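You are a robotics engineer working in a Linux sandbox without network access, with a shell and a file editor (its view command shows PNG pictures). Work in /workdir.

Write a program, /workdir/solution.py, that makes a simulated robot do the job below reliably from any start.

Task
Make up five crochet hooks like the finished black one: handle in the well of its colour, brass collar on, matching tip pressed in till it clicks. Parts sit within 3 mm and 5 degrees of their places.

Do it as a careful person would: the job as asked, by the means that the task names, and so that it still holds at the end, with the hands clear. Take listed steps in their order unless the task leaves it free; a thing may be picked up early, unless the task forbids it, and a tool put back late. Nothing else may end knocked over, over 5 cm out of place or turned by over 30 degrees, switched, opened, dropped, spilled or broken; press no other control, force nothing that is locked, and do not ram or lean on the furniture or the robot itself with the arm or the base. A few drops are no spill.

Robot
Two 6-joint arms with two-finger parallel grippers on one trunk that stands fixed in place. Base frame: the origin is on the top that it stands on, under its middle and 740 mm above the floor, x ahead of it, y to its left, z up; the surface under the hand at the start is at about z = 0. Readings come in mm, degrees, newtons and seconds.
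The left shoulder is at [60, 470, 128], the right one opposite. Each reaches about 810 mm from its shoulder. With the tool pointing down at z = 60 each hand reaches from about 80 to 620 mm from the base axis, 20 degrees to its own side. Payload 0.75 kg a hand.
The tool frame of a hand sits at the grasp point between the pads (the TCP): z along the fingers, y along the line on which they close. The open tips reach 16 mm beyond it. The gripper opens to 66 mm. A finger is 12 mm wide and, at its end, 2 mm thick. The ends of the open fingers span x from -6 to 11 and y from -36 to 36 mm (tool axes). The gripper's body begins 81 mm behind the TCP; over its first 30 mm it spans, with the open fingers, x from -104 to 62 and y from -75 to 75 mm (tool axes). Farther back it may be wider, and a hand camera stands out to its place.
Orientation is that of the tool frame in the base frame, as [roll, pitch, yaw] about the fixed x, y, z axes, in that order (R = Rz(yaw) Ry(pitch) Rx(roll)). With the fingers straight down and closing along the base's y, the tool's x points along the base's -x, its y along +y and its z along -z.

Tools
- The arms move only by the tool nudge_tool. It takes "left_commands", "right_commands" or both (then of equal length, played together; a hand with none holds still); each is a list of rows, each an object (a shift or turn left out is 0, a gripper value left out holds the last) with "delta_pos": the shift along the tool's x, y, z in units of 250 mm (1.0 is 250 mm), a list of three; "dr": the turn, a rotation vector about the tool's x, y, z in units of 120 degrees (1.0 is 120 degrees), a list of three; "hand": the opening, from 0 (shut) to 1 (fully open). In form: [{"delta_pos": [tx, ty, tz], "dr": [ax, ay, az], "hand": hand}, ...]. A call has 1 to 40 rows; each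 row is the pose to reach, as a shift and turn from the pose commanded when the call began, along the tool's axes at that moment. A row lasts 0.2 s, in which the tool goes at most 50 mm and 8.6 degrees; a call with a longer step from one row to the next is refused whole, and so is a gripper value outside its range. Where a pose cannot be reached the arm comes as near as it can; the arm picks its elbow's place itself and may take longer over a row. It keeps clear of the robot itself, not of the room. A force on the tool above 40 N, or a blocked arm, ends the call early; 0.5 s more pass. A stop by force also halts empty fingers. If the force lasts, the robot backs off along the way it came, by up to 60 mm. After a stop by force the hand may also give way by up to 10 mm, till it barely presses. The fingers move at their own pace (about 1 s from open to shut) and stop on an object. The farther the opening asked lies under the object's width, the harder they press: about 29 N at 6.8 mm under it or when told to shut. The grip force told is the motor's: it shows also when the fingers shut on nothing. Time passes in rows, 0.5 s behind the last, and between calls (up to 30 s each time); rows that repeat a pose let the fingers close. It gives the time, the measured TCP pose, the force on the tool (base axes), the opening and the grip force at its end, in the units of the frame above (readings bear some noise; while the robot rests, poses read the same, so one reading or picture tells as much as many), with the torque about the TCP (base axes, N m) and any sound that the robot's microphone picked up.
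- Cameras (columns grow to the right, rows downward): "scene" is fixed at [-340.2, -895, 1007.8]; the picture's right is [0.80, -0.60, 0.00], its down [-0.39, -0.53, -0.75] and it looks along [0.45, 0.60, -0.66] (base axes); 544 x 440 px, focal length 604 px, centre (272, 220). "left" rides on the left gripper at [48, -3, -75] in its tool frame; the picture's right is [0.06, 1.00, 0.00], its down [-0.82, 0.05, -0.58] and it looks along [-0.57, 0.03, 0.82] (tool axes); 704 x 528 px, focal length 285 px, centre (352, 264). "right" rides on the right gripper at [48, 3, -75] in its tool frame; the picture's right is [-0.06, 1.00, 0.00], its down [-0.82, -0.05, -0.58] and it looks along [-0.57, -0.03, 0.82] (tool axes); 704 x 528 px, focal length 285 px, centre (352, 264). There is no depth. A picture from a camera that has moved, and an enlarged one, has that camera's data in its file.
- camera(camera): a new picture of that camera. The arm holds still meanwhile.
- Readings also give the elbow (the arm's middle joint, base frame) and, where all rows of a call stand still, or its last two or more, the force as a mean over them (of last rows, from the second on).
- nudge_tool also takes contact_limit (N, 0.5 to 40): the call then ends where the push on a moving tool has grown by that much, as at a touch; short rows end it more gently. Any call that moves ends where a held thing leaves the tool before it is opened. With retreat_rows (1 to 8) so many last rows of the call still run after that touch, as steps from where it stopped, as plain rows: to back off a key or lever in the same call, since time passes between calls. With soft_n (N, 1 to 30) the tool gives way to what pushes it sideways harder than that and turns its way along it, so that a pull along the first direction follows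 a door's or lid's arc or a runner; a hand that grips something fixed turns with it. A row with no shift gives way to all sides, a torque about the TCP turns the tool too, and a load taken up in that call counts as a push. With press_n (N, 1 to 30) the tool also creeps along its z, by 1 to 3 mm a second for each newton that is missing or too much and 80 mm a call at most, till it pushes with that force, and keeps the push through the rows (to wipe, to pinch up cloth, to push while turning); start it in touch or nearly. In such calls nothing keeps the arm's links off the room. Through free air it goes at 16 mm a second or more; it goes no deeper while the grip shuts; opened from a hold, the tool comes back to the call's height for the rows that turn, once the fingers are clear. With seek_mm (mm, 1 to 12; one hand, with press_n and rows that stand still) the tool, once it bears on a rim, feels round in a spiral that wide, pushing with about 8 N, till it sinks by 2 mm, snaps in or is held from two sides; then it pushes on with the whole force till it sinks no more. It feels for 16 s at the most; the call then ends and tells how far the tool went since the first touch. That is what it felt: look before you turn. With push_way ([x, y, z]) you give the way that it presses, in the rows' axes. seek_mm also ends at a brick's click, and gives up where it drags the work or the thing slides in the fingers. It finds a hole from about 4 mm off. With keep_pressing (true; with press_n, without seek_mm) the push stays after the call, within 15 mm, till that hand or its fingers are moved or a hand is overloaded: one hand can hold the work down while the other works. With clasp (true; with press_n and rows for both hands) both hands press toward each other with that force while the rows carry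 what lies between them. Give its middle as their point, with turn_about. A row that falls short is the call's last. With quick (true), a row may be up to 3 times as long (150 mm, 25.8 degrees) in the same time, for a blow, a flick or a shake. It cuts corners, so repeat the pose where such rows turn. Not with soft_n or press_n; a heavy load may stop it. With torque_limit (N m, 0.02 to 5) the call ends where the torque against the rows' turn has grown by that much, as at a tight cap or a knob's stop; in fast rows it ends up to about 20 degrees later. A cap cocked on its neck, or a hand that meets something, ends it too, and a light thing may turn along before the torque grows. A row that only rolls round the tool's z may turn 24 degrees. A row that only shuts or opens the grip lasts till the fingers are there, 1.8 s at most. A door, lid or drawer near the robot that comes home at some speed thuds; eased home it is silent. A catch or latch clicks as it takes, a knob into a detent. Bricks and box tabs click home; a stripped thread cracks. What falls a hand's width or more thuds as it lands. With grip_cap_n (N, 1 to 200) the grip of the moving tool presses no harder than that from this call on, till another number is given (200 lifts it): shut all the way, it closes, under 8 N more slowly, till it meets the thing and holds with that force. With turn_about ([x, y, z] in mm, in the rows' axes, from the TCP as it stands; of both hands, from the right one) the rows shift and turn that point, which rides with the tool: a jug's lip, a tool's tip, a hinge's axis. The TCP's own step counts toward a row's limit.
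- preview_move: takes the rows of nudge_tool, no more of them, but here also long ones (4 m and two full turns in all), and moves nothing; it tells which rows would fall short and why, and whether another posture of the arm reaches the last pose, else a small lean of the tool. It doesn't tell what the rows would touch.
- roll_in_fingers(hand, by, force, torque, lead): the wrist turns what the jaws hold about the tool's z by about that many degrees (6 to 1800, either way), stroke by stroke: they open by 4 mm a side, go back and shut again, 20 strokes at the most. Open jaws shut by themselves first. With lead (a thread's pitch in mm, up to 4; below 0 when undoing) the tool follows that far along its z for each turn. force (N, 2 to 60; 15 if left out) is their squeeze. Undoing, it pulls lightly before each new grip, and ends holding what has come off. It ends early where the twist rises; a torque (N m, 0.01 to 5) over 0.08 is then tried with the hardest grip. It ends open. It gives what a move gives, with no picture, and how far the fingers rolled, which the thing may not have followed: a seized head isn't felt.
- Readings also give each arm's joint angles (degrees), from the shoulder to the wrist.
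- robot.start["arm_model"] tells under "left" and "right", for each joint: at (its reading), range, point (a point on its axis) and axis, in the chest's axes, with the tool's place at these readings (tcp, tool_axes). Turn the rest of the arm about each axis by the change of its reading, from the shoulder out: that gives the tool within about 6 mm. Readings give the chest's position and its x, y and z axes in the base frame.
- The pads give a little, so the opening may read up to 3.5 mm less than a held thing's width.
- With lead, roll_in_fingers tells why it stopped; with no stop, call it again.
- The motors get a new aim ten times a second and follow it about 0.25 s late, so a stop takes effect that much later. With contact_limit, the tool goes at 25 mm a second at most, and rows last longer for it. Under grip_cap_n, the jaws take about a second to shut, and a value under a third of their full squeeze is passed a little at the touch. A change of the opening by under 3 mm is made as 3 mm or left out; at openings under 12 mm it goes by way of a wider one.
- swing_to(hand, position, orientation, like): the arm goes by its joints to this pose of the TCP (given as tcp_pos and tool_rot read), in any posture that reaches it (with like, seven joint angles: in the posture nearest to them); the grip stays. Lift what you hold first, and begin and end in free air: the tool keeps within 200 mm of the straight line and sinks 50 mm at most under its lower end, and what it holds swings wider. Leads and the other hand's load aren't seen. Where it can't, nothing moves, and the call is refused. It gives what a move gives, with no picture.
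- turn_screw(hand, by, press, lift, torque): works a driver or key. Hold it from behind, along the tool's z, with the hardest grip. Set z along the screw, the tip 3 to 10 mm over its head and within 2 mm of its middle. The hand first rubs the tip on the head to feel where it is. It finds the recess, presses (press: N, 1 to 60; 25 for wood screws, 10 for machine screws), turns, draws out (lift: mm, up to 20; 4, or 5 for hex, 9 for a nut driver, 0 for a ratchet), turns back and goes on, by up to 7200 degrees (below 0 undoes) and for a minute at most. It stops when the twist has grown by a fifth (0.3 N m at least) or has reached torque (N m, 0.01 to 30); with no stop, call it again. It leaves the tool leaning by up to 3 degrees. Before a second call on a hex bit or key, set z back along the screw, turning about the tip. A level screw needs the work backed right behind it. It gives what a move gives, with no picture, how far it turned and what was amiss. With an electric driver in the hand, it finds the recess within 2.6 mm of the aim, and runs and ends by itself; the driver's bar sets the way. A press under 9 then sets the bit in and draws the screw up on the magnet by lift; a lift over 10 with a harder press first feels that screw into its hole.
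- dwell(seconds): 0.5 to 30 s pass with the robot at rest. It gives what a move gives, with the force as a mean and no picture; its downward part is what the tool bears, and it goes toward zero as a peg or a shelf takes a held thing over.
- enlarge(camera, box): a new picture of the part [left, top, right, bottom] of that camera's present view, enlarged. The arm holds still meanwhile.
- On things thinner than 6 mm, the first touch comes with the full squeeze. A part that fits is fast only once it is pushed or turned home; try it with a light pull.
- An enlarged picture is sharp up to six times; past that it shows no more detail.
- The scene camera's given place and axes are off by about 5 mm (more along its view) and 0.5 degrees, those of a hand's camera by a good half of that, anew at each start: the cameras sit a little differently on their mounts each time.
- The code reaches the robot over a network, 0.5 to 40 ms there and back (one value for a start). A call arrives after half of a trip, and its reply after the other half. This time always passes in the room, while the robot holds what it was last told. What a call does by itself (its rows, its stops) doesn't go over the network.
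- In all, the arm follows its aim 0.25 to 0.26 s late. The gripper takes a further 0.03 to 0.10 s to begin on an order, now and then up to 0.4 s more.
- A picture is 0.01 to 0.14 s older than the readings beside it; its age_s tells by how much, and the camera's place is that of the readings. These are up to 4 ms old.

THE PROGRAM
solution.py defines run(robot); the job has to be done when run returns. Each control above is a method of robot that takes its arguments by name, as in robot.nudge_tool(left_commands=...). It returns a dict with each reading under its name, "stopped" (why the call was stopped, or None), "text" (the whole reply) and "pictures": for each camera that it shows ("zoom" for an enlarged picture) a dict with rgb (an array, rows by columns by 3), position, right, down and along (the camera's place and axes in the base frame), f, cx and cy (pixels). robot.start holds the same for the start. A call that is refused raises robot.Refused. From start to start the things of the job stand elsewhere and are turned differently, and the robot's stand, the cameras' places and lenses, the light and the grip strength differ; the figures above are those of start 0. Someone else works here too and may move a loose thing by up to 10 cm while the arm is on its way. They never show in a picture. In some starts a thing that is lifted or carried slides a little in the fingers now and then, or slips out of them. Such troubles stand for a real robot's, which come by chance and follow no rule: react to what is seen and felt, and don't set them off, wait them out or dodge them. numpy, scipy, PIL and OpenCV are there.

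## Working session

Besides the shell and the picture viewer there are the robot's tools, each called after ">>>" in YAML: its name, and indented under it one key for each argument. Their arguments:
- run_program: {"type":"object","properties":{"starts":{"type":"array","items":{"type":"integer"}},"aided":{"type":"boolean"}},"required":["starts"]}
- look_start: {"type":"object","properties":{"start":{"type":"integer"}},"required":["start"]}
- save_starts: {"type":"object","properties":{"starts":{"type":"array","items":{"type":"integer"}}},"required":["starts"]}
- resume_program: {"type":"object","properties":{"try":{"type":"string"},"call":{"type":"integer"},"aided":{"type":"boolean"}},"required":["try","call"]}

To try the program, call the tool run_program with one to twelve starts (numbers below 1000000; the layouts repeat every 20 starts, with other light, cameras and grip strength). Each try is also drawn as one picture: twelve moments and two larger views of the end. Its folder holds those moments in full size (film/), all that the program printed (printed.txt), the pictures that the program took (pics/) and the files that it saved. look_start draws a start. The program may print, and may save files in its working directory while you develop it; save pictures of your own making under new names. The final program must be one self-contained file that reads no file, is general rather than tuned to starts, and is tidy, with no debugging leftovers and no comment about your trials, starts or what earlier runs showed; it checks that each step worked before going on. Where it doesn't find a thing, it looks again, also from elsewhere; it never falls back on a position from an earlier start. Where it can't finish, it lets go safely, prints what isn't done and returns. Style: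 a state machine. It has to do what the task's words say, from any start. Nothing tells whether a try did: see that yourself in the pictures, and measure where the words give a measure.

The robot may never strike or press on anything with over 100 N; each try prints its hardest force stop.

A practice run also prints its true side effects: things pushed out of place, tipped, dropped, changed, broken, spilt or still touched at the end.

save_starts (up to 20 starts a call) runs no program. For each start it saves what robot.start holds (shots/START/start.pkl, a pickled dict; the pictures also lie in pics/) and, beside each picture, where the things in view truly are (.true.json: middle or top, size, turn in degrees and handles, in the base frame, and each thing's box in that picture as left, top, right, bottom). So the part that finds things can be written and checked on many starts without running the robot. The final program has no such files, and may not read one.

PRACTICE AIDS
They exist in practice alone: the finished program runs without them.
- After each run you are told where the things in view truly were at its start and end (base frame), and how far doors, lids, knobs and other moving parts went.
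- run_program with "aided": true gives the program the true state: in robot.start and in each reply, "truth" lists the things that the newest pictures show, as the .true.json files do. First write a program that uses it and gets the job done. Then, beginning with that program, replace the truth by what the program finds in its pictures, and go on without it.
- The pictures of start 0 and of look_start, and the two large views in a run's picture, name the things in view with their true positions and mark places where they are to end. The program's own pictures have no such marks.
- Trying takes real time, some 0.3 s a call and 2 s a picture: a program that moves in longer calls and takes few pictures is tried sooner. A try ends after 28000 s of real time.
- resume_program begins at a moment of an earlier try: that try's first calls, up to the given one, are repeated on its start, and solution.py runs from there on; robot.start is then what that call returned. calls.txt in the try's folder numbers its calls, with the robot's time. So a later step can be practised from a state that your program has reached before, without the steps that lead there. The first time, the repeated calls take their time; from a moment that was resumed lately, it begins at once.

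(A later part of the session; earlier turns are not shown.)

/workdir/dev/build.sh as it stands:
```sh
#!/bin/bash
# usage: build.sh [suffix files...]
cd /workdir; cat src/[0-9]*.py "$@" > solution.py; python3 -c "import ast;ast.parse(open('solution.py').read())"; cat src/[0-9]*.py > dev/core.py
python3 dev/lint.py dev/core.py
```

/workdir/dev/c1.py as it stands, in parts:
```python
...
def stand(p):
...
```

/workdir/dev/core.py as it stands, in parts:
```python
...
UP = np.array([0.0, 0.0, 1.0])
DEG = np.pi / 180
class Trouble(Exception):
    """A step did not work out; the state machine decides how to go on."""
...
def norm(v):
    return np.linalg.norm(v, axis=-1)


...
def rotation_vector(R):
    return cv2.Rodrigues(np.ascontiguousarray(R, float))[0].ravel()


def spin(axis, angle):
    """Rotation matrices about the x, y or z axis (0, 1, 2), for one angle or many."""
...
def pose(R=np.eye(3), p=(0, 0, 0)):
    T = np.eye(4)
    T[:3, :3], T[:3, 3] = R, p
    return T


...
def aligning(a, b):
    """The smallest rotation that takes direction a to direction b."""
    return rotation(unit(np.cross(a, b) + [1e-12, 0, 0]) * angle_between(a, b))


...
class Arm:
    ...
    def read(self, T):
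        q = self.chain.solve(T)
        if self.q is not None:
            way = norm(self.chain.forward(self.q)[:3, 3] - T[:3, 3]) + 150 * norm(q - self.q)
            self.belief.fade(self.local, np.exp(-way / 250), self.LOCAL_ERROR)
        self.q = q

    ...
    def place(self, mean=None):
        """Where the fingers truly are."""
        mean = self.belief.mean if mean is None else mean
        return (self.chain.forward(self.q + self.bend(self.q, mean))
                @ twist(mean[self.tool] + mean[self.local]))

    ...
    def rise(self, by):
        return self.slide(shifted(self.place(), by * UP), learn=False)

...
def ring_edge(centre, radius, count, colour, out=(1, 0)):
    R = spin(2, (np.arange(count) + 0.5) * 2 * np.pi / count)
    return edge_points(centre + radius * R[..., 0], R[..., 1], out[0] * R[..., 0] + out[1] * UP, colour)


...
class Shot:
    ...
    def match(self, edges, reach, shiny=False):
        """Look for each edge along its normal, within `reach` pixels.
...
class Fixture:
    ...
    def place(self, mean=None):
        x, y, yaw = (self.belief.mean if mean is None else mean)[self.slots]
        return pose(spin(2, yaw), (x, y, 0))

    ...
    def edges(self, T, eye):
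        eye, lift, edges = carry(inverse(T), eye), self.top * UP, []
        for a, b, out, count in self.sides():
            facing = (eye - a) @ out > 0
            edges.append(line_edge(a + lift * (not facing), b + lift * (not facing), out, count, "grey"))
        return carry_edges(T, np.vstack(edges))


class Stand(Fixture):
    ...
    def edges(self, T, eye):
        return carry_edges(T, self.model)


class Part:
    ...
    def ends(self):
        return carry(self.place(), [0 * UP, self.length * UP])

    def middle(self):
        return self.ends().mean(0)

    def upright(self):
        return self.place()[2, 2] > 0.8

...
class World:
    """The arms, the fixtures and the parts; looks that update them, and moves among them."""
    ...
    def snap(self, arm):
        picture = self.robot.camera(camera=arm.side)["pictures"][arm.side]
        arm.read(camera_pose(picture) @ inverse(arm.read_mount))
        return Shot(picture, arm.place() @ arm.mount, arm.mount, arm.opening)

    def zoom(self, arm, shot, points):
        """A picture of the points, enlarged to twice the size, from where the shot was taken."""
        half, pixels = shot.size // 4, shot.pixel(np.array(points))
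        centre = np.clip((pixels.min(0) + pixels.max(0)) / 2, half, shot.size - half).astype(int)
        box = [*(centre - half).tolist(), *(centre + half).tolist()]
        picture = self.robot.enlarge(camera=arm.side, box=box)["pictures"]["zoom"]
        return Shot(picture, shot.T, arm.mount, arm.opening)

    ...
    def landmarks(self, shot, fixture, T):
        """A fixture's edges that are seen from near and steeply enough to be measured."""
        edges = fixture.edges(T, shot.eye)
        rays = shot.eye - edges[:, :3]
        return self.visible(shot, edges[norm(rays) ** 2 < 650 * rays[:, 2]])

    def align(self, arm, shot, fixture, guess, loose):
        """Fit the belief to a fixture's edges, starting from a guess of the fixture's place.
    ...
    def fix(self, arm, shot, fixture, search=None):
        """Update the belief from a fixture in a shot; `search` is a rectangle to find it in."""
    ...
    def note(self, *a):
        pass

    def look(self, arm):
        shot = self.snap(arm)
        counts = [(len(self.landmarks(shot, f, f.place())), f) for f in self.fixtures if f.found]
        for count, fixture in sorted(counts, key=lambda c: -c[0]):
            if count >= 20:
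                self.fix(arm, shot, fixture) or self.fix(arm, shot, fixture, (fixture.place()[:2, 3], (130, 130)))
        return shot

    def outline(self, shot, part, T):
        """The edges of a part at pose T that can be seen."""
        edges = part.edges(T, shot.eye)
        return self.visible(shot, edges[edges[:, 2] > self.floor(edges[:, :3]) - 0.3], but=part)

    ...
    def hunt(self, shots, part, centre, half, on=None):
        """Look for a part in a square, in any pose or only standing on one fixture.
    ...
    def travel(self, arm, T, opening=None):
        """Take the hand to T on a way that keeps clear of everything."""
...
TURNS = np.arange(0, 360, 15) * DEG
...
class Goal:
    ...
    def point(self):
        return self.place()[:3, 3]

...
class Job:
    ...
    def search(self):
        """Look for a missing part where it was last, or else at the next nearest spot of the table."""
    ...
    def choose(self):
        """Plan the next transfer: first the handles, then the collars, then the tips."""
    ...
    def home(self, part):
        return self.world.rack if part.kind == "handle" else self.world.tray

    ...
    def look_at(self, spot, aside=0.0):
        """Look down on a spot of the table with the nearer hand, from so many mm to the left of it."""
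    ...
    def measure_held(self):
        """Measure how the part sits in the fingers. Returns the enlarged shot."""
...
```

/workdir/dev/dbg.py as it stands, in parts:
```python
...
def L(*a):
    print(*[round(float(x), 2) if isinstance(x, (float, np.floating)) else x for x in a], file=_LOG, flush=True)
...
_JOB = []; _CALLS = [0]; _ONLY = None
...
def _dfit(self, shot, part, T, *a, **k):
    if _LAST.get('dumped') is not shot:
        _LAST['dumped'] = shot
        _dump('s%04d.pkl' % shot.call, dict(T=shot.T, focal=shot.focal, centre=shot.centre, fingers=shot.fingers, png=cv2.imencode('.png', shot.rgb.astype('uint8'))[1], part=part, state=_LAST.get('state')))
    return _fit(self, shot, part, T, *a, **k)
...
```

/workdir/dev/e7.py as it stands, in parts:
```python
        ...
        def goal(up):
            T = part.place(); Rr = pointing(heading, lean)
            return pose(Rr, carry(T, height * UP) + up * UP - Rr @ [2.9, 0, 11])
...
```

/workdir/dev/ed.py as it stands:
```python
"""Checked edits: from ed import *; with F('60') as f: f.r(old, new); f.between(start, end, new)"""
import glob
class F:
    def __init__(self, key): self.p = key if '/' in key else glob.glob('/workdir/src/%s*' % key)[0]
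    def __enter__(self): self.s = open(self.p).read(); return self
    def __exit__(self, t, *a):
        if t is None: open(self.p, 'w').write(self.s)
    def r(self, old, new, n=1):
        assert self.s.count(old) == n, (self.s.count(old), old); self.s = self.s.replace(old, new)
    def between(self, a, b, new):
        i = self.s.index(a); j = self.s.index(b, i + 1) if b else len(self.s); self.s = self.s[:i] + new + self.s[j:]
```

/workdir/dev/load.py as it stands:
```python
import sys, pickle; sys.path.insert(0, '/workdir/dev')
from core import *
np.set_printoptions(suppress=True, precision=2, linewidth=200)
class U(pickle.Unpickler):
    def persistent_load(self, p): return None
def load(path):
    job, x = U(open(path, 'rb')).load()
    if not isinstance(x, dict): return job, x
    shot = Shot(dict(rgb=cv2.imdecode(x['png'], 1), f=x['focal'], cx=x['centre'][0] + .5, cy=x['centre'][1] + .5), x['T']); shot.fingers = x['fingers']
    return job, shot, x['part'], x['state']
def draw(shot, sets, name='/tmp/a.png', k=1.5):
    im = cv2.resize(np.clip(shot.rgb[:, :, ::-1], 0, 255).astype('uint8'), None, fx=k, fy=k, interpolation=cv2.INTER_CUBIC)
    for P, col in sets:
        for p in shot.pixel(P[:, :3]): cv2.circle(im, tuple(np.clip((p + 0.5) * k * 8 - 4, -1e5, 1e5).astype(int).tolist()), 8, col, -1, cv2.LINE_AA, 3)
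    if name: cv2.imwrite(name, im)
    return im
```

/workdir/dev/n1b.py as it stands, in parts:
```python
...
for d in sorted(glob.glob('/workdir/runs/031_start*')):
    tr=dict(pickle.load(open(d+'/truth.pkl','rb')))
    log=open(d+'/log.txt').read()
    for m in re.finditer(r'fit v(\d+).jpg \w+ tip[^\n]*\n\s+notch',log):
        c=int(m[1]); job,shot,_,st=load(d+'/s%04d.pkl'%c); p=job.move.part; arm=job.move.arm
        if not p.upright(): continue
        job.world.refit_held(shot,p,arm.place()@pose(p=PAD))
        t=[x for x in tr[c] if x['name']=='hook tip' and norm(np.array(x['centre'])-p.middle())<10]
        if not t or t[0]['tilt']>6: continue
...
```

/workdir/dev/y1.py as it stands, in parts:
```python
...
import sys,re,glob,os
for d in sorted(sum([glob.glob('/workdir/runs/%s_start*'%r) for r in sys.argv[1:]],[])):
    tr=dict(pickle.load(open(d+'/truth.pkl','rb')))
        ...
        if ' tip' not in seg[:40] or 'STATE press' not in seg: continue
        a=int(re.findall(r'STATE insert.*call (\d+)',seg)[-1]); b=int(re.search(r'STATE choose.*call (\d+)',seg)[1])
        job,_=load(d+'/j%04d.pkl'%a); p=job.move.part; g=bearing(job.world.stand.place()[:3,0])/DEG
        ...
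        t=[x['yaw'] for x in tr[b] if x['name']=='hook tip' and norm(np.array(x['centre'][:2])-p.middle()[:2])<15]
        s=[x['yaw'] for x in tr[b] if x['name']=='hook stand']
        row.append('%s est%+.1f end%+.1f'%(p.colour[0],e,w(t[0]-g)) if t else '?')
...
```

View /tmp/a.png

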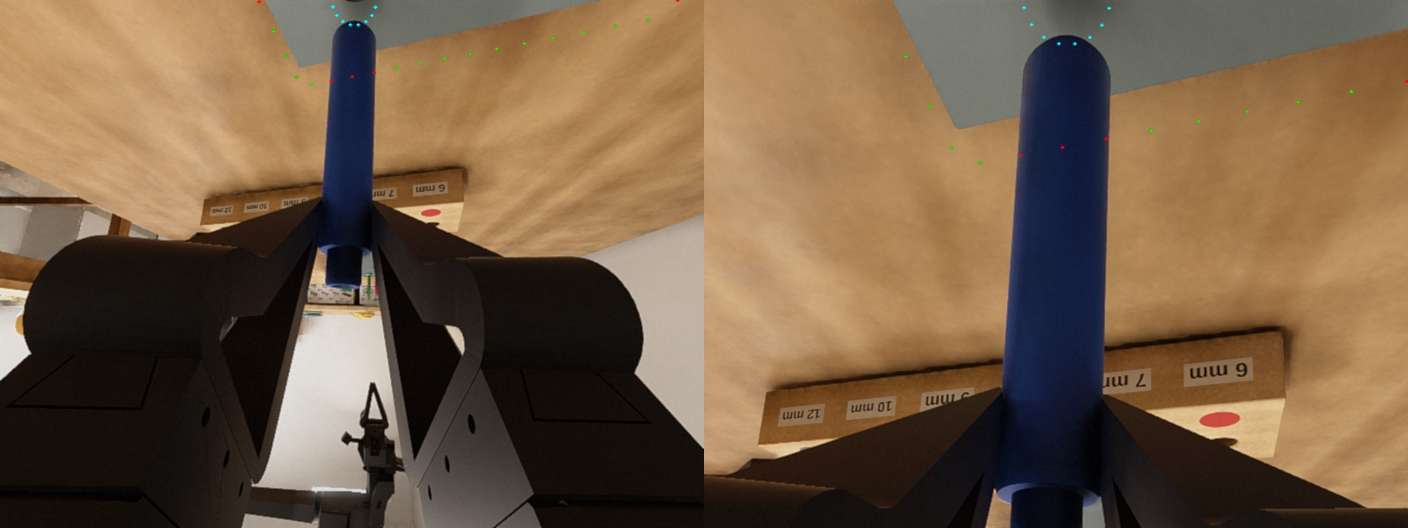

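```bash
cd /workdir/dev; grep -n "fix left" ../runs/032_start2006/log.txt | sed -n 1,40p | cut -c1-120; python3 - <<'E'
from ed import *
with F('50') as f:
    f.r("def align(self, arm, shot, fixture, guess, loose):","def align(self, arm, shot, fixture, guess, loose, wide):")
    f.r("for reach in (10, 7, 4, 2, 2):","for reach in (26, 16) * wide + (10, 7, 4, 2, 2):")
    f.r("if len(edges) < 12:","if len(edges) < 10:")
    f.r('''            for loose in (False, True)[not fixture.found:]:
                share, surprise, belief = self.align(arm, shot, fixture, guess, loose)''','''            for loose, wide in ((False, False), (False, True), (True, False))[0 if fixture.found else 2:]:
                share, surprise, belief = self.align(arm, shot, fixture, guess, loose, wide)''')
    f.r("self.note('fix', arm.side, fixture.name, loose, share","self.note('fix', arm.side, fixture.name, loose, wide, share")
E
./build.sh dev/dbg.py; python3 - <<'E'
from load import *
d='/workdir/runs/032_start2006/'
World.note=lambda s,*a:print(*a)
ims=[]
for c in (194,199,216,220):
    job,shot,_,st=load(d+'s%04d.pkl'%c); w=job.world; a=w.left; p=a.held
    b=p.place()[:3,3]; R=a.place()[:3,:3]
    print(c,[len(w.landmarks(shot,f,f.place())) for f in w.fixtures],w.fix(a,shot,w.rack),p.place()[:3,3]-b,rotation_vector(R.T@a.place()[:3,:3])/DEG)
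    e=w.rack.edges(w.rack.place(),shot.eye); lm=w.landmarks(shot,w.rack,w.rack.place())
    holes=np.vstack([ring_edge(s.point()+13*UP,9.4,16,'black') for s in job.spares['handle']])
    ims.append(draw(shot,[(e,(0,0,255)),(lm,(0,255,0)),(holes,(255,255,0)),(w.stand.edges(w.stand.place(),shot.eye),(255,0,255))],None,1)[:270])
cv2.imwrite('/tmp/a.png',np.vstack([np.hstack(ims[:2]),np.hstack(ims[2:])]))
E
```

```text
10:   fix left stand True 0.0 1.89 [313.5   38.     1.75]
11:   fix left stand True 0.0 0.4 [383.5   80.5   -0.87]
12:   fix left tip board True 0.62 2.08 [308.5   54.     0.19]
13:   fix left tip board True 0.65 1.98 [372.5   64.5    0.16]
14:   fix left handle board True 0.9 2.92 [343.5  62.   -1.4]
303:   fix left handle board False 0.95 8.89 [342.2   66.01  -1.36]
304:   fix left stand False 1.0 4.25 [ 263.35 -239.76   -2.9 ]
307:   fix left handle board False 1.0 6.43 [336.5   69.39  -1.36]
406:   fix left handle board False 0.95 17.08 [333.62  69.92  -1.35]
409:   fix left handle board False 1.0 6.71 [330.72  70.75  -1.35]
846:   fix left handle board False 1.0 18.31 [329.08  70.84  -1.34]
849:   fix left handle board False 0.86 15.85 [331.14  69.43  -1.35]
944:   fix left handle board False 1.0 26.85 [331.34  69.05  -1.35]
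950:   fix left handle board False 1.0 6.72 [331.47  69.66  -1.35]
954:   fix left handle board False 1.0 2.05 [331.38  69.9   -1.35]
979:   fix left handle board False 1.0 1.78 [331.44  70.    -1.35]
980:   fix left stand False 1.0 0.33 [ 261.28 -238.26   -2.9 ]
1062:   fix left handle board False 0.97 7.39 [331.35  69.95  -1.35]
1072:   fix left handle board False 0.98 0.89 [330.47  70.33  -1.35]
1075:   fix left handle board False 1.0 2.1 [330.5   70.26  -1.35]
1144:   fix left handle board False 0.98 0.98 [331.06  69.85  -1.35]
1147:   fix left handle board False 0.86 11.64 [330.71  69.87  -1.35]
1272:   fix left stand False 1.0 1.09 [ 261.27 -238.82   -2.9 ]
1273:   fix left handle board False 0.95 9.57 [331.61  69.01  -1.35]
1276:   fix left handle board False 1.0 2.39 [332.46  69.19  -1.35]
1277:   fix left stand False 1.0 3.62 [ 261.29 -239.18   -2.9 ]
1334:   fix left handle board False 1.0 4.51 [332.46  68.81  -1.35]
1344:   fix left handle board False 1.0 1.53 [332.53  69.09  -1.35]
1347:   fix left handle board False 1.0 4.52 [332.38  69.14  -1.35]
1388:   fix left handle board False 0.98 1.81 [333.1   68.69  -1.35]
1391:   fix left handle board False 0.86 9.45 [332.77  68.67  -1.35]
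1516:   fix left handle board False 1.0 1.46 [333.27  68.19  -1.35]
1519:   fix left handle board False 1.0 10.11 [333.17  68.21  -1.35]
1592:   fix left stand False 1.0 0.99 [ 261.87 -239.94   -2.9 ]
1593:   fix left handle board False 0.95 13.57 [333.27  67.4   -1.35]
1596:   fix left handle board False 1.0 2.33 [334.25  67.54  -1.35]
1597:   fix left stand False 1.0 4.48 [ 261.93 -240.33   -2.91]
1656:   fix left handle board False 1.0 2.87 [333.99  67.34  -1.35]
1666:   fix left handle board False 1.0 0.8 [334.    67.54  -1.35]
1669:   fix left handle board False 1.0 2.76 [333.87  67.63  -1.35]
fix left handle board False False 0.14285714285714285 1.5606291223395916 [329.08  70.84  -1.34]
fix left handle board False True 1.0 18.18088148385751 [329.08  70.84  -1.34]
194 [0, 14, 0] True [ 2.11 -8.67  3.55] [ 0.43 -0.62  0.91]
fix left handle board False False 0.14285714285714285 1.83423262550564 [329.08  70.84  -1.34]
fix left handle board False True 1.0 17.596106831755858 [329.08  70.84  -1.34]
199 [0, 14, 0] True [ 1.8  -8.65  3.51] [ 0.48 -0.65  0.87]
fix left handle board False False 0.16666666666666666 1.1293250361588354 [329.08  70.84  -1.34]
fix left handle board False True 0.0 0.0 [329.08  70.84  -1.34]
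fix left handle board True False 0.16666666666666666 0.002533391090956339 [329.08  70.84  -1.34]
216 [0, 12, 0] False [0. 0. 0.] [0. 0. 0.]
fix left handle board False False 0.14285714285714285 2.0120850501846466 [329.08  70.84  -1.34]
fix left handle board False True 1.0 17.43968680991609 [329.08  70.84  -1.34]
220 [0, 14, 0] True [ 1.61 -8.53  3.52] [ 0.46 -0.59  0.86]
```

View /tmp/a.png

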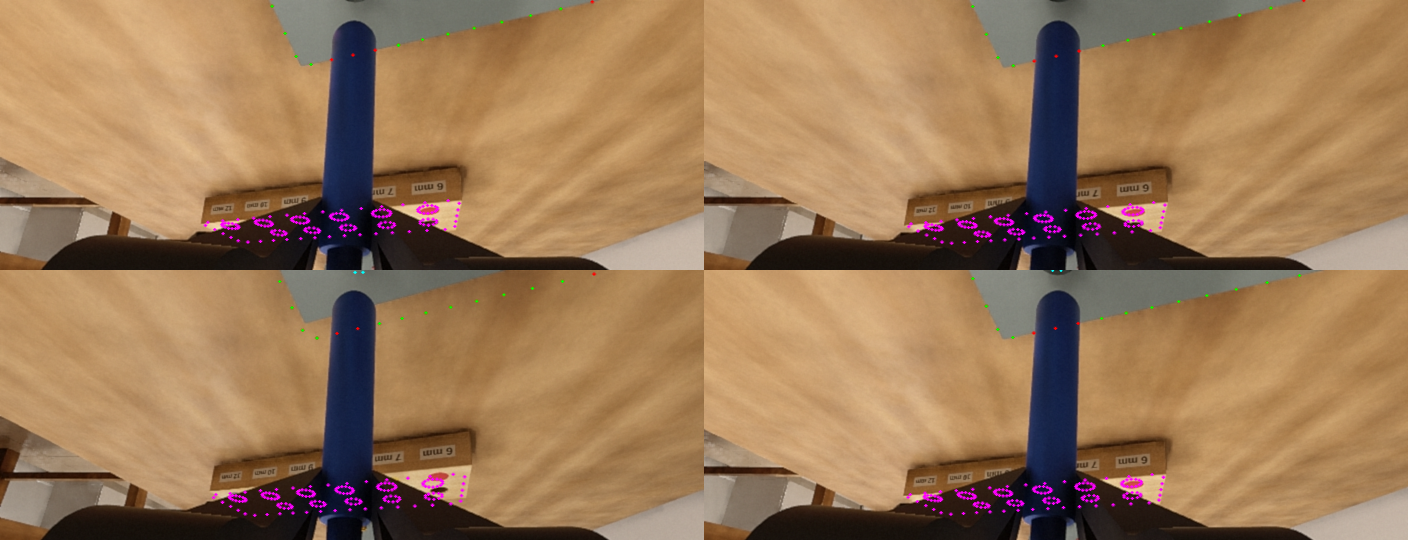

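```bash
cd /workdir/dev; python3 - <<'E'
from ed import *
with F('50') as f:
    f.r("if len(edges) < 10:","if len(edges) < (16 if loose else 10):")
    f.r('''        for count, fixture in sorted(counts, key=lambda c: -c[0]):
            if count >= 20:
                self.fix(arm, shot, fixture) or self.fix(arm, shot, fixture, (fixture.place()[:2, 3], (130, 130)))
''','''        for rank, (count, fixture) in enumerate(sorted(counts, key=lambda c: -c[0])):
            if count >= (20 if rank else 11) and not self.fix(arm, shot, fixture) and count >= 20:
                self.fix(arm, shot, fixture, (fixture.place()[:2, 3], (130, 130)))
''')
    f.r('''        return ([pose(p=(top - depth) * UP) for depth in depths]
''','''        leans = itertools.product(depths[:-1] * (lying and fixture is not self.stand), (9, 18, 27), TURNS[::2])
        return ([pose(p=(top - depth) * UP) for depth in depths]
                + [pose(spin(2, turn) @ spin(1, lean * DEG), top * UP) @ pose(p=-depth * UP) for depth, lean, turn in leans]
''')
    f.r('''        if T[2, 2] > 0.8:
            T = pose(aligning(T[:3, 2], UP) @ T[:3, :3], T[:3, 3])
            pivot, spread = T[:3, 3], [shift, shift, 0.4, 0.012, 0.012, 0.001]
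''','''        if T[2, 2] > (0.8 if part.kind == "collar" else PLUMB):
            T = pose(aligning(T[:3, 2], UP) @ T[:3, :3], T[:3, 3])
            pivot, spread = T[:3, 3], [shift, shift, 0.4, 0.012, 0.012, 0.001]
        elif T[2, 2] > 0.8:
            pivot, spread = T[:3, 3], [shift, shift, 0.8, 0.06, 0.06, 0.001]
''')
with F('60') as f:
    f.r("TURNS = np.arange(0, 360, 15) * DEG\n","")
    f.r("if part.holder is self.home(part) and part.upright():","if part.holder is self.home(part) and part.place()[2, 2] > PLUMB:")
with F('10') as f:
    f.r("DEG = np.pi / 180\n","DEG = np.pi / 180\nTURNS = np.arange(0, 360, 15) * DEG\nPLUMB = np.cos(3 * DEG)  # the z of an axis that counts as vertical\n")
E
./build.sh dev/dbg.py; cat h11.py; grep -nE "STATE search|found red" ../runs/032_start2006/log.txt | sed -n 4,30p | cut -c1-150
```

```text
from load import *
import sys,time
# single-view hunts on the dumped search shots
for spec in sys.argv[1:]:
    run,n=spec.split(':'); d='/workdir/runs/'+run
    job,shot,part,st=load(d+'/s%04d.pkl'%int(n)); w=job.world
    World.note=lambda self,k,*a: print(k,*a) if k=='found' else None
    t=time.time(); w.hunt([shot],part,part.last,130); print(spec,part,time.time()-t)
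403:   STATE search None call 169
843:   STATE search None call 448
1069:   STATE search None call 581
1141:   STATE search None call 587
1269:   STATE search None call 593
1328:   found red handle [379.24 133.5   66.58] [0.27 0.58 0.77] [1.39, 1.5, 1.4]
1341:   STATE search None call 602
1385:   STATE search None call 608
1513:   STATE search None call 614
1589:   STATE search None call 620
1650:   found red handle [380.26 131.63  66.78] [0.26 0.57 0.78] [1.42, 1.4, 1.55]
1663:   STATE search None call 629
1707:   STATE search None call 635
1783:   STATE search None call 641
1911:   STATE search None call 647
1950:   found red handle [385.25 144.69  44.54] [-0.3  -0.87 -0.4 ] [1.37]
1964:   STATE search None call 659
2072:   STATE search None call 668
2139:   found red handle [349.27 116.14  62.5 ] [-0.62  0.13  0.77] [1.44, 1.68, 1.57, 1.39]
2156:   STATE search None call 679
2246:   STATE search None call 685
2314:   STATE search None call 691
2443:   found red handle [350.02 123.66  70.  ] [-0.33  0.43  0.84] [1.44]
2456:   STATE search None call 700
2556:   STATE search None call 706
2626:   STATE search None call 712
2756:   STATE search None call 718
```

```bash
cd /workdir/dev; ls ../runs/032_start2006 | grep -E "^s0(58|59|67|68)" | tr '\n' ' '; cat > h12.py <<'E'
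from load import *
import sys,time
# two-view hunts: run:callA:callB
for spec in sys.argv[1:]:
    run,a,b=spec.split(':'); d='/workdir/runs/'+run
    job,s1,part,st=load(d+'/s%04d.pkl'%int(a)); w=job.world
    s2=load(d+'/s%04d.pkl'%int(b))[1]
    World.note=lambda self,k,*a: print(k,*a) if k=='found' else None
    t=time.time(); w.hunt([s1,s2],part,part.last,130) or w.hunt([s2,s1],part,part.last,130); print(spec,part,time.time()-t)
    if part.local is not None: draw(s2,[(w.outline(s2,part,part.place()),(0,255,0))])
E
python3 h12.py 032_start2006:584:587 032_start2006:671:674
```

```text
s0580.pkl s0583.pkl s0584.pkl s0586.pkl s0587.pkl s0589.pkl s0590.pkl s0592.pkl s0593.pkl s0595.pkl s0596.pkl s0598.pkl s0599.pkl s0670.pkl s0671.pkl s0673.pkl s0674.pkl s0676.pkl s0678.pkl s0681.pkl s0682.pkl s0684.pkl s0685.pkl s0687.pkl s0688.pkl found red handle [368.93 120.01  55.22] [0.01 0.27 0.96] [2.46, 2.46, 2.36, 2.42, 2.24, 2.42, 2.38, 2.39, 2.38, 1.99, 1.99]
032_start2006:584:587 red handle 5.4415669441223145
found red handle [356.3  114.28  53.  ] [-0.39  0.22  0.89] [2.52, 2.3, 2.35, 2.35, 2.01, 2.08, 1.47, 2.11]
032_start2006:671:674 red handle 5.717473268508911
```

```bash
cd /workdir/dev; cat > y2.py <<'E'
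from load import *
import sys,re,glob,os
w=lambda x:(x+180)%360-180
for d in sorted(sum([glob.glob('/workdir/runs/%s_start*'%r) for r in sys.argv[1:]],[])):
    tr=dict(pickle.load(open(d+'/truth.pkl','rb')))
    log=open(d+'/log.txt').read(); row=[]
    sy=[x['yaw'] for x in tr[1] if x['name']=='hook stand'] or [x['yaw'] for c in tr for x in tr[c] if x['name']=='hook stand']
    for seg in log.split('STATE face')[1:]:
        seg=seg[:seg.index('STATE choose')+40]
        c=int(re.findall(r'fit v(\d+).jpg \w+ tip[^\n]*\n\s+notch',seg)[-1]); b=int(re.search(r'STATE choose.*call (\d+)',seg)[1])
        job=load(d+'/s%04d.pkl'%c)[0]; p=job.move.part
        def yaw(k):
            t=[x['yaw'] for x in tr[k] if x['name']=='hook tip' and norm(np.array(x['centre'][:2])-p.middle()[:2])<15]
            return w(t[0]-sy[0]) if t else 99
        eye=float(re.findall(r'notch.* (\S+)\n',seg)[-1])
        row.append('%s e%.0f m%s true%+.0f end%+.0f'%(p.colour[0],eye,'/'.join(re.findall(r'facing (\S+)',seg)),yaw(c),yaw(b)))
    print(d[-4:],' | '.join(row))
E
python3 y2.py 031 032
```

```text
Traceback (most recent call last):
  File "/workdir/dev/y2.py", line 10, in <module>
    c=int(re.findall(r'fit v(\d+).jpg \w+ tip[^\n]*\n\s+notch',seg)[-1]); b=int(re.search(r'STATE choose.*call (\d+)',seg)[1])
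                                                                                ~~~~~~~~~~~~~~~~~~~~~~~~~~~~~~~~~~~~~~~~~~^^^
TypeError: 'NoneType' object is not subscriptable
```

```bash
cd /workdir/dev; sed -i "s/seg=seg\[:seg.index('STATE choose')+40\]/seg=seg[:seg.index('\\\\n',seg.index('STATE choose'))+1]/" y2.py; python3 y2.py 031 032
```

```text
1009 p e-64 m2.64/0.63 true-1 end+1 | b e-52 m-0.15 true-1 end-1 | g e-67 m0.64 true+0 end+0 | y e-69 m-0.71 true-1 end-1 | r e-34 m-0.82 true-1 end-1
1012 p e-47 m0.82 true-1 end-1 | b e-62 m1.73 true+0 end+0 | g e-61 m1.58 true+1 end+1 | y e-29 m0.47 true-1 end-1 | r e-14 m0.22 true+0 end+0
1015 p e-123 m0.95 true+0 end+1 | b e-124 m-0.73 true+0 end+0 | g e-63 m0.11 true-1 end-1 | y e-63 m0.06 true-1 end-1 | r e-65 m-1.14 true-2 end-2
2004 p e-56 m7.56/1.2 true-2 end-3 | b e-61 m0.01 true-1 end-2 | g e-62 m1.78 true+0 end-1 | y e-62 m1.04 true-1 end-3 | r e-78 m0.32 true+1 end+1
2006 p e-50 m3.31/0.16 true-2 end-2 | b e-48 m1.52 true+1 end+1 | g e-46 m1.17 true+0 end+0 | y e-64 m0.82 true+0 end+0
2007 p e70 m1.09 true+2 end+2 | b e56 m-0.93 true+0 end+0 | g e-50 m1.71 true+2 end+2 | y e-64 m1.49 true+1 end+1 | r e-65 m0.39 true+0 end+0
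2008 p e44 m-0.67 true+1 end+1 | b e41 m-1.84 true+0 end+0 | g e-64 m1.41 true+2 end+2 | y e-63 m0.36 true+0 end+1 | r e-65 m0.25 true+0 end+0
```

```bash
cd /workdir/dev; cat > shove.py <<'E'

# ---- dev: pretend that fixtures were moved
_SHOVES = {('approach', 'handle', 2): 'rack', ('carry', 'handle', 3): 'stand', ('approach', 'tip', 1): 'tray', ('carry', 'collar', 2): 'stand'}
_COUNT = {}
_note2 = World.note
def _note3(self, kind, *a):
    _note2(self, kind, *a)
    job = _JOB[0] if _JOB else None
    if kind == 'STATE' and job and job.move:
        key = (a[0], job.move.part.kind); _COUNT[key] = _COUNT.get(key, 0) + 1
        name = _SHOVES.get(key + (_COUNT[key],))
        if name:
            rng = np.random.RandomState(_CALLS[0]); ang = rng.uniform(0, 7); r = rng.uniform(30, 90)
            self.belief.mean[getattr(self, name).slots] += [r * np.cos(ang), r * np.sin(ang), rng.normal(0, 0.08)]
            L('   SHOVED', name, r); print('SHOVED', name, round(r), key)
World.note = _note3
E
./build.sh dev/dbg.py dev/shove.py; rm -rf ../runs/027* ../runs/029*
```

```text
(no output)
```

>>> run_program:
  starts: [2009,2010]
  aided: true

```text
start 2009: the program ran to its end; ended at 1142 s after 853 calls; force stops 0; side effects: none; picture: runs/033_start2009/film.png
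truly, at the start (base frame, mm): hook stand middle [275.0, -146.0, 20.0], turned -138.0 degrees; hook handle middle [369.0, 163.0, 57.0], turned -99.0 degrees; brass collar middle [261.0, -369.0, 25.0], turned -90.0 degrees; hook handle middle [284.0, 207.0, 57.0], turned -99.0 degrees; brass collar middle [261.0, -417.0, 25.0], turned -90.0 degrees; hook handle middle [266.0, 88.0, 57.0], turned -99.0 degrees; brass collar middle [261.0, -465.0, 25.0], turned -90.0 degrees; hook handle middle [359.0, 104.0, 57.0], turned -99.0 degrees; brass collar middle [261.0, -513.0, 25.0], turned -90.0 degrees; hook handle middle [275.0, 148.0, 57.0], turned -99.0 degrees; brass collar middle [261.0, -561.0, 25.0], turned -90.0 degrees; hook tip middle [326.0, -465.0, 46.0], turned -90.0 degrees; hook tip middle [381.0, -500.0, 46.0], turned -90.0 degrees; hook tip middle [326.0, -535.0, 46.0], turned -90.0 degrees; hook tip middle [326.0, -395.0, 46.0], turned -90.0 degrees; hook tip middle [381.0, -430.0, 46.0], turned -90.0 degrees
truly, at the end (base frame, mm): hook stand middle [276.0, -146.0, 20.0], turned -138.0 degrees; hook handle middle [373.0, -75.0, 62.0], turned -149.0 degrees; brass collar middle [374.0, -75.0, 107.0], turned -8.0 degrees; hook handle middle [337.0, -107.0, 62.0], turned -128.0 degrees; brass collar middle [337.0, -106.0, 107.0], turned -32.0 degrees; hook handle middle [301.0, -139.0, 62.0], turned -62.0 degrees; brass collar middle [301.0, -138.0, 107.0], turned 7.0 degrees; hook handle middle [266.0, -171.0, 62.0], turned -172.0 degrees; brass collar middle [266.0, -171.0, 107.0], turned 36.0 degrees; hook handle middle [230.0, -203.0, 62.0], turned 41.0 degrees; brass collar middle [230.0, -203.0, 107.0], turned -5.0 degrees; hook tip middle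 [373.0, -74.0, 140.0], turned -140.0 degrees; hook tip middle [337.0, -106.0, 140.0], turned -138.0 degrees; hook tip middle [301.0, -139.0, 140.0], turned -139.0 degrees; hook tip middle [266.0, -171.0, 140.0], turned -138.0 degrees; hook tip middle [230.0, -203.0, 140.0], turned -137.0 degrees
SHOVED rack 64 ('approach', 'handle')
approach: the red handle is not where it was
SHOVED stand 46 ('carry', 'handle')
check: the blue handle is not in its place
SHOVED stand 47 ('carry', 'collar')
line_up: cannot see the blue handle
enter: the brass collar does not go in
SHOVED tray 38 ('approach', 'tip')
line_up: the yellow tip has moved in the fingers

start 2010: the program ran to its end; ended at 1449 s after 1132 calls; force stops 0; side effects: none; picture: runs/033_start2010/film.png
truly, at the start (base frame, mm): hook stand middle [305.0, -193.0, 20.0], turned 167.0 degrees; hook handle middle [315.0, 88.0, 57.0], turned -91.0 degrees; brass collar middle [211.0, -443.0, 25.0], turned -84.0 degrees; hook handle middle [225.0, 121.0, 57.0], turned -91.0 degrees; brass collar middle [216.0, -491.0, 25.0], turned -84.0 degrees; hook handle middle [223.0, 1.0, 57.0], turned -91.0 degrees; brass collar middle [221.0, -538.0, 25.0], turned -84.0 degrees; hook handle middle [313.0, 28.0, 57.0], turned -91.0 degrees; brass collar middle [226.0, -586.0, 25.0], turned -84.0 degrees; hook handle middle [224.0, 61.0, 57.0], turned -91.0 degrees; brass collar middle [231.0, -634.0, 25.0], turned -84.0 degrees; hook tip middle [286.0, -531.0, 46.0], turned -84.0 degrees; hook tip middle [344.0, -560.0, 46.0], turned -84.0 degrees; hook tip middle [293.0, -601.0, 46.0], turned -84.0 degrees; hook tip middle [278.0, -462.0, 46.0], turned -84.0 degrees; hook tip middle [337.0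, -491.0, 46.0], turned -84.0 degrees
truly, at the end (base frame, mm): hook stand middle [300.0, -189.0, 20.0], turned 173.0 degrees; hook handle middle [418.0, -216.0, 62.0], turned -61.0 degrees; brass collar middle [211.0, -443.0, 25.0], turned -84.0 degrees; hook handle middle [370.0, -210.0, 62.0], turned -150.0 degrees; brass collar middle [418.0, -216.0, 107.0], turned -26.0 degrees; hook handle middle [323.0, -203.0, 62.0], turned -102.0 degrees; brass collar middle [370.0, -209.0, 107.0], turned 20.0 degrees; hook handle middle [275.0, -197.0, 62.0], turned -87.0 degrees; brass collar middle [322.0, -203.0, 107.0], turned 16.0 degrees; hook handle middle [223.0, 0.0, 57.0], turned -96.0 degrees; brass collar middle [275.0, -197.0, 107.0], turned 57.0 degrees; hook tip middle [418.0, -216.0, 140.0], turned 174.0 degrees; hook tip middle [370.0, -209.0, 140.0], turned 173.0 degrees; hook tip middle [323.0, -203.0, 140.0], turned 173.0 degrees; hook tip middle [275.0, -197.0, 140.0], turned 172.0 degrees; hook tip middle [336.0, -491.0, 46.0], turned -84.0 degrees
SHOVED rack 64 ('approach', 'handle')
SHOVED stand 51 ('carry', 'handle')
enter: the purple handle does not go in
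enter: the purple handle does not go in
enter: the purple handle does not go in
enter: the purple handle does not go in
enter: the purple handle does not go in
SHOVED stand 42 ('carry', 'collar')
line_up: cannot see the green handle
SHOVED tray 39 ('approach', 'tip')
not done: the handle of the purple hook
not done: the collar of the purple hook
not done: the tip of the purple hook
```

```bash
cd /workdir/dev; for s in 2009 2010; do echo == $s; grep -A42 SHOVED ../runs/033_start$s/log.txt | grep -E "SHOVED|fix|TROUBLE|STATE|found" | cut -c1-130 | awk '/SHOVED/{n=0} {if(n++<17)print}'; done
```

```text
== 2009
   SHOVED rack 63.67
   fix left handle board False False 0.0 0.0 [375.35 119.78   1.25]
   fix left handle board False True 0.06 7.57 [375.35 119.78   1.25]
   fix left handle board True False 0.0 0.0 [375.35 119.78   1.25]
   TROUBLE the red handle is not where it was
   STATE recover ('left', 'red handle') call 58
   STATE choose None call 59
   STATE search None call 59
   fix left stand False False 1.0 0.31 [ 272.64 -146.19   -2.4 ]
   fix left handle board False False 0.05 6.44 [375.58 119.69   1.25]
   fix left handle board False True 0.05 6.46 [375.58 119.69   1.25]
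   fix left handle board True False 0.3 0.22 [375.58 119.69   1.25]
   fix left handle board False False 0.05 6.48 [317.08 140.69   1.43]
   fix left handle board False True 0.05 6.46 [317.08 140.69   1.43]
   fix left handle board True False 1.0 0.05 [317.08 140.69   1.43]
   fix left stand False False 1.0 0.56 [ 272.91 -146.35   -2.4 ]
   fix left handle board False False 1.0 0.86 [315.88 140.99   1.42]
   SHOVED stand 45.79
   STATE line_up ('right', 'blue handle') call 130
   fix right stand False False 0.07 1.11 [ 318.99 -157.21   -2.35]
   fix right stand False True 0.07 0.83 [ 318.99 -157.21   -2.35]
   fix right stand True False 0.09 0.02 [ 318.99 -157.21   -2.35]
   fix right stand False False 0.05 7.5 [ 453.99 -260.71   -0.44]
   fix right stand False True 0.07 1.32 [ 453.99 -260.71   -0.44]
   fix right stand True False 0.06 0.58 [ 453.99 -260.71   -0.44]
   fix right stand False False 0.06 25.98 [ 366.49 -181.21   -2.01]
   fix right stand False True 0.05 21.66 [ 366.49 -181.21   -2.01]
   fix right stand True False 0.0 5.9 [ 366.49 -181.21   -2.01]
   fix right stand False False 0.1 7.45 [ 318.99 -157.21   -2.35]
   fix right stand False True 0.06 3.5 [ 318.99 -157.21   -2.35]
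   fix right stand True False 0.07 0.5 [ 318.99 -157.21   -2.35]
   fix right stand False False 0.1 7.42 [ 343.49 -117.71   -4.78]
   fix right stand False True 0.1 7.72 [ 343.49 -117.71   -4.78]
   fix right stand True False 0.0 0.32 [ 343.49 -117.71   -4.78]
   SHOVED stand 47.26
   STATE line_up ('right', 'brass collar') call 349
   fix right stand False False 0.07 21.89 [ 259.82 -101.6    -2.39]
   fix right stand False True 0.07 21.9 [ 259.82 -101.6    -2.39]
   fix right stand True False 0.0 1.33 [ 259.82 -101.6    -2.39]
   fix right stand False False 0.03 103.23 [ 275.82 -146.6    -2.41]
   fix right stand False True 0.09 26.48 [ 275.82 -146.6    -2.41]
   fix right stand True False 0.67 0.51 [ 275.82 -146.6    -2.41]
   fix right stand False False 0.03 71.13 [ 273.32 -147.1    -2.43]
   fix right stand False True 0.09 26.5 [ 273.32 -147.1    -2.43]
   fix right stand True False 0.67 0.52 [ 273.32 -147.1    -2.43]
   TROUBLE cannot see the blue handle
   STATE recover ('right', 'brass collar') call 351
   fix right stand False False 0.05 2.94 [ 259.82 -101.6    -2.39]
   fix right stand False True 0.09 25.82 [ 259.82 -101.6    -2.39]
   fix right stand True False 0.0 0.03 [ 259.82 -101.6    -2.39]
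   fix right stand False False 0.07 95.49 [ 275.82 -144.6    -2.43]
   SHOVED tray 38.04
   fix right tip board False False 0.39 31.47 [ 349.19 -459.45    1.54]
   fix right tip board False True 0.39 31.47 [ 349.19 -459.45    1.54]
   fix right tip board True False 0.38 0.02 [ 349.19 -459.45    1.54]
   fix right tip board False False 0.39 31.46 [ 312.19 -467.45    1.61]
   fix right tip board False True 0.39 31.47 [ 312.19 -467.45    1.61]
   fix right tip board True False 1.0 0.12 [ 312.19 -467.45    1.61]
   fix right tip board False False 1.0 0.17 [ 310.93 -467.29    1.57]
   STATE take ('right', 'purple tip') call 619
   fix right tip board False False 1.0 2.65 [ 310.96 -467.15    1.57]
   STATE carry ('right', 'purple tip') call 623
   STATE line_up ('right', 'purple tip') call 624
   fix right stand False False 0.99 2.68 [ 273.9  -147.54   -2.42]
   fix right tip board False False 1.0 0.36 [ 310.41 -466.74    1.57]
   fix right stand False False 1.0 0.5 [ 273.78 -147.51   -2.41]
== 2010
   SHOVED rack 64.03
   fix right handle board False False 0.0 0.0 [207.5   89.24   1.44]
   fix right handle board False True 0.0 0.0 [207.5   89.24   1.44]
   fix right handle board True False 0.12 0.49 [207.5   89.24   1.44]
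   fix right handle board False False 0.0 0.0 [266.    60.24   1.55]
   fix right handle board False True 0.0 0.0 [266.    60.24   1.55]
   fix right handle board True False 0.85 0.02 [266.    60.24   1.55]
   fix right handle board False False 1.0 0.11 [264.66  58.14   1.53]
   fix right handle board False False 1.0 0.23 [264.76  58.31   1.53]
   STATE take ('right', 'blue handle') call 72
   fix right handle board False False 1.0 0.06 [264.96  58.28   1.53]
   STATE carry ('right', 'blue handle') call 76
   STATE line_up ('right', 'blue handle') call 77
   fix right stand False False 0.91 1.27 [ 296.99 -195.07    2.91]
   fix right stand False False 0.87 0.18 [ 297.58 -194.79    2.91]
   fix right stand False False 0.81 0.19 [ 297.63 -194.77    2.91]
   STATE enter ('right', 'blue handle') call 84
   SHOVED stand 50.92
   STATE line_up ('right', 'purple handle') call 117
   fix right stand False False 0.1 4.46 [ 253.42 -169.66    2.91]
   fix right stand False True 0.5 103.04 [ 253.42 -169.66    2.91]
   fix right stand True False 0.0 0.43 [ 253.42 -169.66    2.91]
   fix right stand False False 0.07 135.03 [202.92 -71.16   3.89]
   fix right stand False True 0.12 12.22 [202.92 -71.16   3.89]
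   fix right stand True False 0.0 4.04 [202.92 -71.16   3.89]
   fix right stand False False 0.06 128.38 [ 173.42 -113.66    5.92]
   fix right stand False True 0.16 17.46 [ 173.42 -113.66    5.92]
   fix right stand True False 0.0 0.83 [ 173.42 -113.66    5.92]
   fix right handle board False False 1.0 0.53 [265.47  58.76   1.54]
   fix right stand False False 0.1 14.57 [ 253.52 -169.51    2.91]
   fix right stand False True 0.07 12.96 [ 253.52 -169.51    2.91]
   fix right stand True False 0.0 0.36 [ 253.52 -169.51    2.91]
   fix right stand False False 0.55 171.8 [ 248.02 -182.51    2.93]
   fix right stand False True 0.07 2.63 [ 248.02 -182.51    2.93]
   SHOVED stand 42.2
   STATE line_up ('right', 'brass collar') call 836
   fix right stand False False 0.1 3.8 [ 275.72 -228.56    2.89]
   fix right stand False True 0.1 3.37 [ 275.72 -228.56    2.89]
   fix right stand True False 0.0 4.26 [ 275.72 -228.56    2.89]
   fix right stand False False 0.11 167.66 [ 243.72 -183.06    3.02]
   fix right stand False True 0.08 2.84 [ 243.72 -183.06    3.02]
   fix right stand True False 0.0 0.09 [ 243.72 -183.06    3.02]
   fix right stand False False 0.11 167.27 [ 244.22 -186.06    3.  ]
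   fix right stand False True 0.09 2.52 [ 244.22 -186.06    3.  ]
   fix right stand True False 0.0 0.06 [ 244.22 -186.06    3.  ]
   TROUBLE cannot see the green handle
   STATE recover ('right', 'brass collar') call 838
   fix right stand False False 0.09 4.83 [ 275.72 -228.56    2.89]
   fix right stand False True 0.1 5.97 [ 275.72 -228.56    2.89]
   fix right stand True False 0.0 5.35 [ 275.72 -228.56    2.89]
   fix right stand False False 0.07 100.36 [ 243.72 -183.06    2.98]
   SHOVED tray 38.54
   fix right tip board False False 0.07 16.48 [ 254.47 -568.99   -1.39]
   fix right tip board False True 0.07 16.5 [ 254.47 -568.99   -1.39]
   fix right tip board True False 0.47 0.54 [ 254.47 -568.99   -1.39]
   fix right tip board False False 0.04 9.48 [ 265.47 -531.49   -1.48]
   fix right tip board False True 0.07 16.51 [ 265.47 -531.49   -1.48]
   fix right tip board True False 1.0 0.57 [ 265.47 -531.49   -1.48]
   fix right tip board False False 1.0 0.71 [ 263.57 -531.95   -1.48]
   fix right tip board False False 1.0 0.44 [ 263.48 -532.2    -1.48]
   STATE take ('right', 'blue tip') call 938
   fix right tip board False False 1.0 0.26 [ 263.54 -532.39   -1.48]
   STATE carry ('right', 'blue tip') call 942
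   STATE line_up ('right', 'blue tip') call 944
   fix right stand False False 1.0 1.11 [ 293.08 -189.23    3.  ]
   fix right stand False False 1.0 0.36 [ 293.06 -189.16    3.  ]
```

```bash
cd /workdir/dev; cat > fx.py <<'E'
import sys,re,glob,collections
tot=collections.Counter(); bad=collections.Counter()
for d in sorted(sum([glob.glob('/workdir/runs/%s_start*'%r) for r in sys.argv[1:]],[])):
    st=None; grp=[]
    def flush():
        if grp:
            ok=any(s>(0.7 if l else 0.6) and u<35 for _,l,s,u in grp); k=(st,grp[0][0]); tot[k]+=1
            if not ok: bad[k]+=1; print(d[-13:],call,st,who,grp[0][0],[(s,u) for _,l,s,u in grp][:3]) if st not in('survey','search') else 0
            grp.clear()
    for l in open(d+'/log.txt'):
        m=re.match(r'\s+fix \w+ (stand|tip board|handle board) (True|False) (?:(?:True|False) )?(\S+) (\S+)',l)
        if m:
            if grp and (grp[0][0]!=m[1] or (grp[-1][2]>0.6 and grp[-1][3]<35)): flush()
            grp.append((m[1],m[2]=='True',float(m[3]),float(m[4])))
        else:
            flush()
            m=re.search(r'STATE (\w+) (.*) call (\d+)',l)
            if m: st,who,call=m[1],m[2],m[3]
for k in sorted(tot): print(k,bad[k],tot[k])
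E
python3 fx.py 031 032 | cut -c1-170 | tail -50
```

```text
('approach', 'handle board') 0 114
('approach', 'stand') 0 10
('approach', 'tip board') 0 164
('check', 'handle board') 0 15
('check', 'stand') 0 102
('check', 'tip board') 0 14
('face', 'handle board') 0 2
('face', 'stand') 0 37
('line_up', 'handle board') 0 40
('line_up', 'stand') 0 353
('line_up', 'tip board') 0 27
('recover', 'stand') 0 3
('recover', 'tip board') 0 3
('search', 'handle board') 0 92
('search', 'stand') 0 34
('search', 'tip board') 0 14
('survey', 'handle board') 0 8
('survey', 'stand') 16 23
('survey', 'tip board') 10 22
('take', 'handle board') 0 31
('take', 'tip board') 0 24
```

```bash
cd /workdir/dev; python3 - <<'E'
from ed import *
with F('40') as f:
    f.r("self.top, self.found = size[2], False","self.top, self.found, self.astray, self.relocations = size[2], False, False, 0")
with F('50') as f:
    f.r("                    fixture.found = True\n","                    fixture.found, fixture.astray = True, False\n")
    f.r('''                self.fix(arm, shot, fixture, (fixture.place()[:2, 3], (130, 130)))
''','''                fixture.astray = fixture.relocations < 4
''')
    f.r('''    def look(self, arm):
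        shot = self.snap(arm)''','''    def look(self, arm):
        """Take a picture and measure the fixtures in it. One that does not fit is marked as astray."""
        shot = self.snap(arm)''')
with F('60') as f:
    f.r('''    def search(self):''','''    def relocate(self):
        """Look from above for a fixture that has been moved, then go on with the part in hand, if any."""
        fixture = self.astray()[0]
        fixture.relocations += 1
        centre = fixture.place()[:2, 3]
        for aside in (0, 80, -80, 160, -160):
            arm, shot = self.look_at(centre, aside)
            if self.world.fix(arm, shot, fixture, (centre, (130, 130))):
                return self.carry if self.move else self.choose
        print(f"cannot find the {fixture.name}")
        return self.finish

    def search(self):''')
    f.r('''        if self.missing():
            return self.search
''','''        if self.astray():
            return self.relocate
        if self.missing():
            return self.search
''')
    f.r('''            shot = world.look(arm)
            close = world.zoom(arm, shot, part.ends()) if part.kind == "tip" else shot
''','''            shot = world.look(arm)
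            self.confirm(part.holder)
            close = world.zoom(arm, shot, part.ends()) if part.kind == "tip" else shot
''')
    f.r('''            close = self.measure_held()
            change =''','''            close = self.measure_held()
            self.confirm(goal.fixture)
            change =''')
    f.r('''        world.look(arm)
        return self.enter if''','''        world.look(arm)
        self.confirm(goal.fixture)
        return self.enter if''')
    f.r('''        arm.rise(np.clip(200 - arm.place()[2, 3], 0, 35))
''','''        arm.rise(np.clip(230 - arm.place()[2, 3], 0, 90 if self.astray() else 35))
''')
    f.r('''        self.measure_held()
        return self.carry if part.setbacks''','''        self.measure_held()
        if self.astray():
            return self.relocate
        return self.carry if part.setbacks''')
    f.r('''    def missing(self):''','''    def astray(self):
        return [fixture for fixture in self.world.fixtures if fixture.astray]

    def confirm(self, fixture):
        if fixture in self.astray():
            raise Trouble(f"the {fixture.name} is not where it was")

    def missing(self):''')
    f.r("world.travel(arm, T, arm.FULL_OPENING)","world.travel(arm, T, None if arm.held else arm.FULL_OPENING)")
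E
./build.sh dev/dbg.py dev/shove.py
```

```text
(no output)
```

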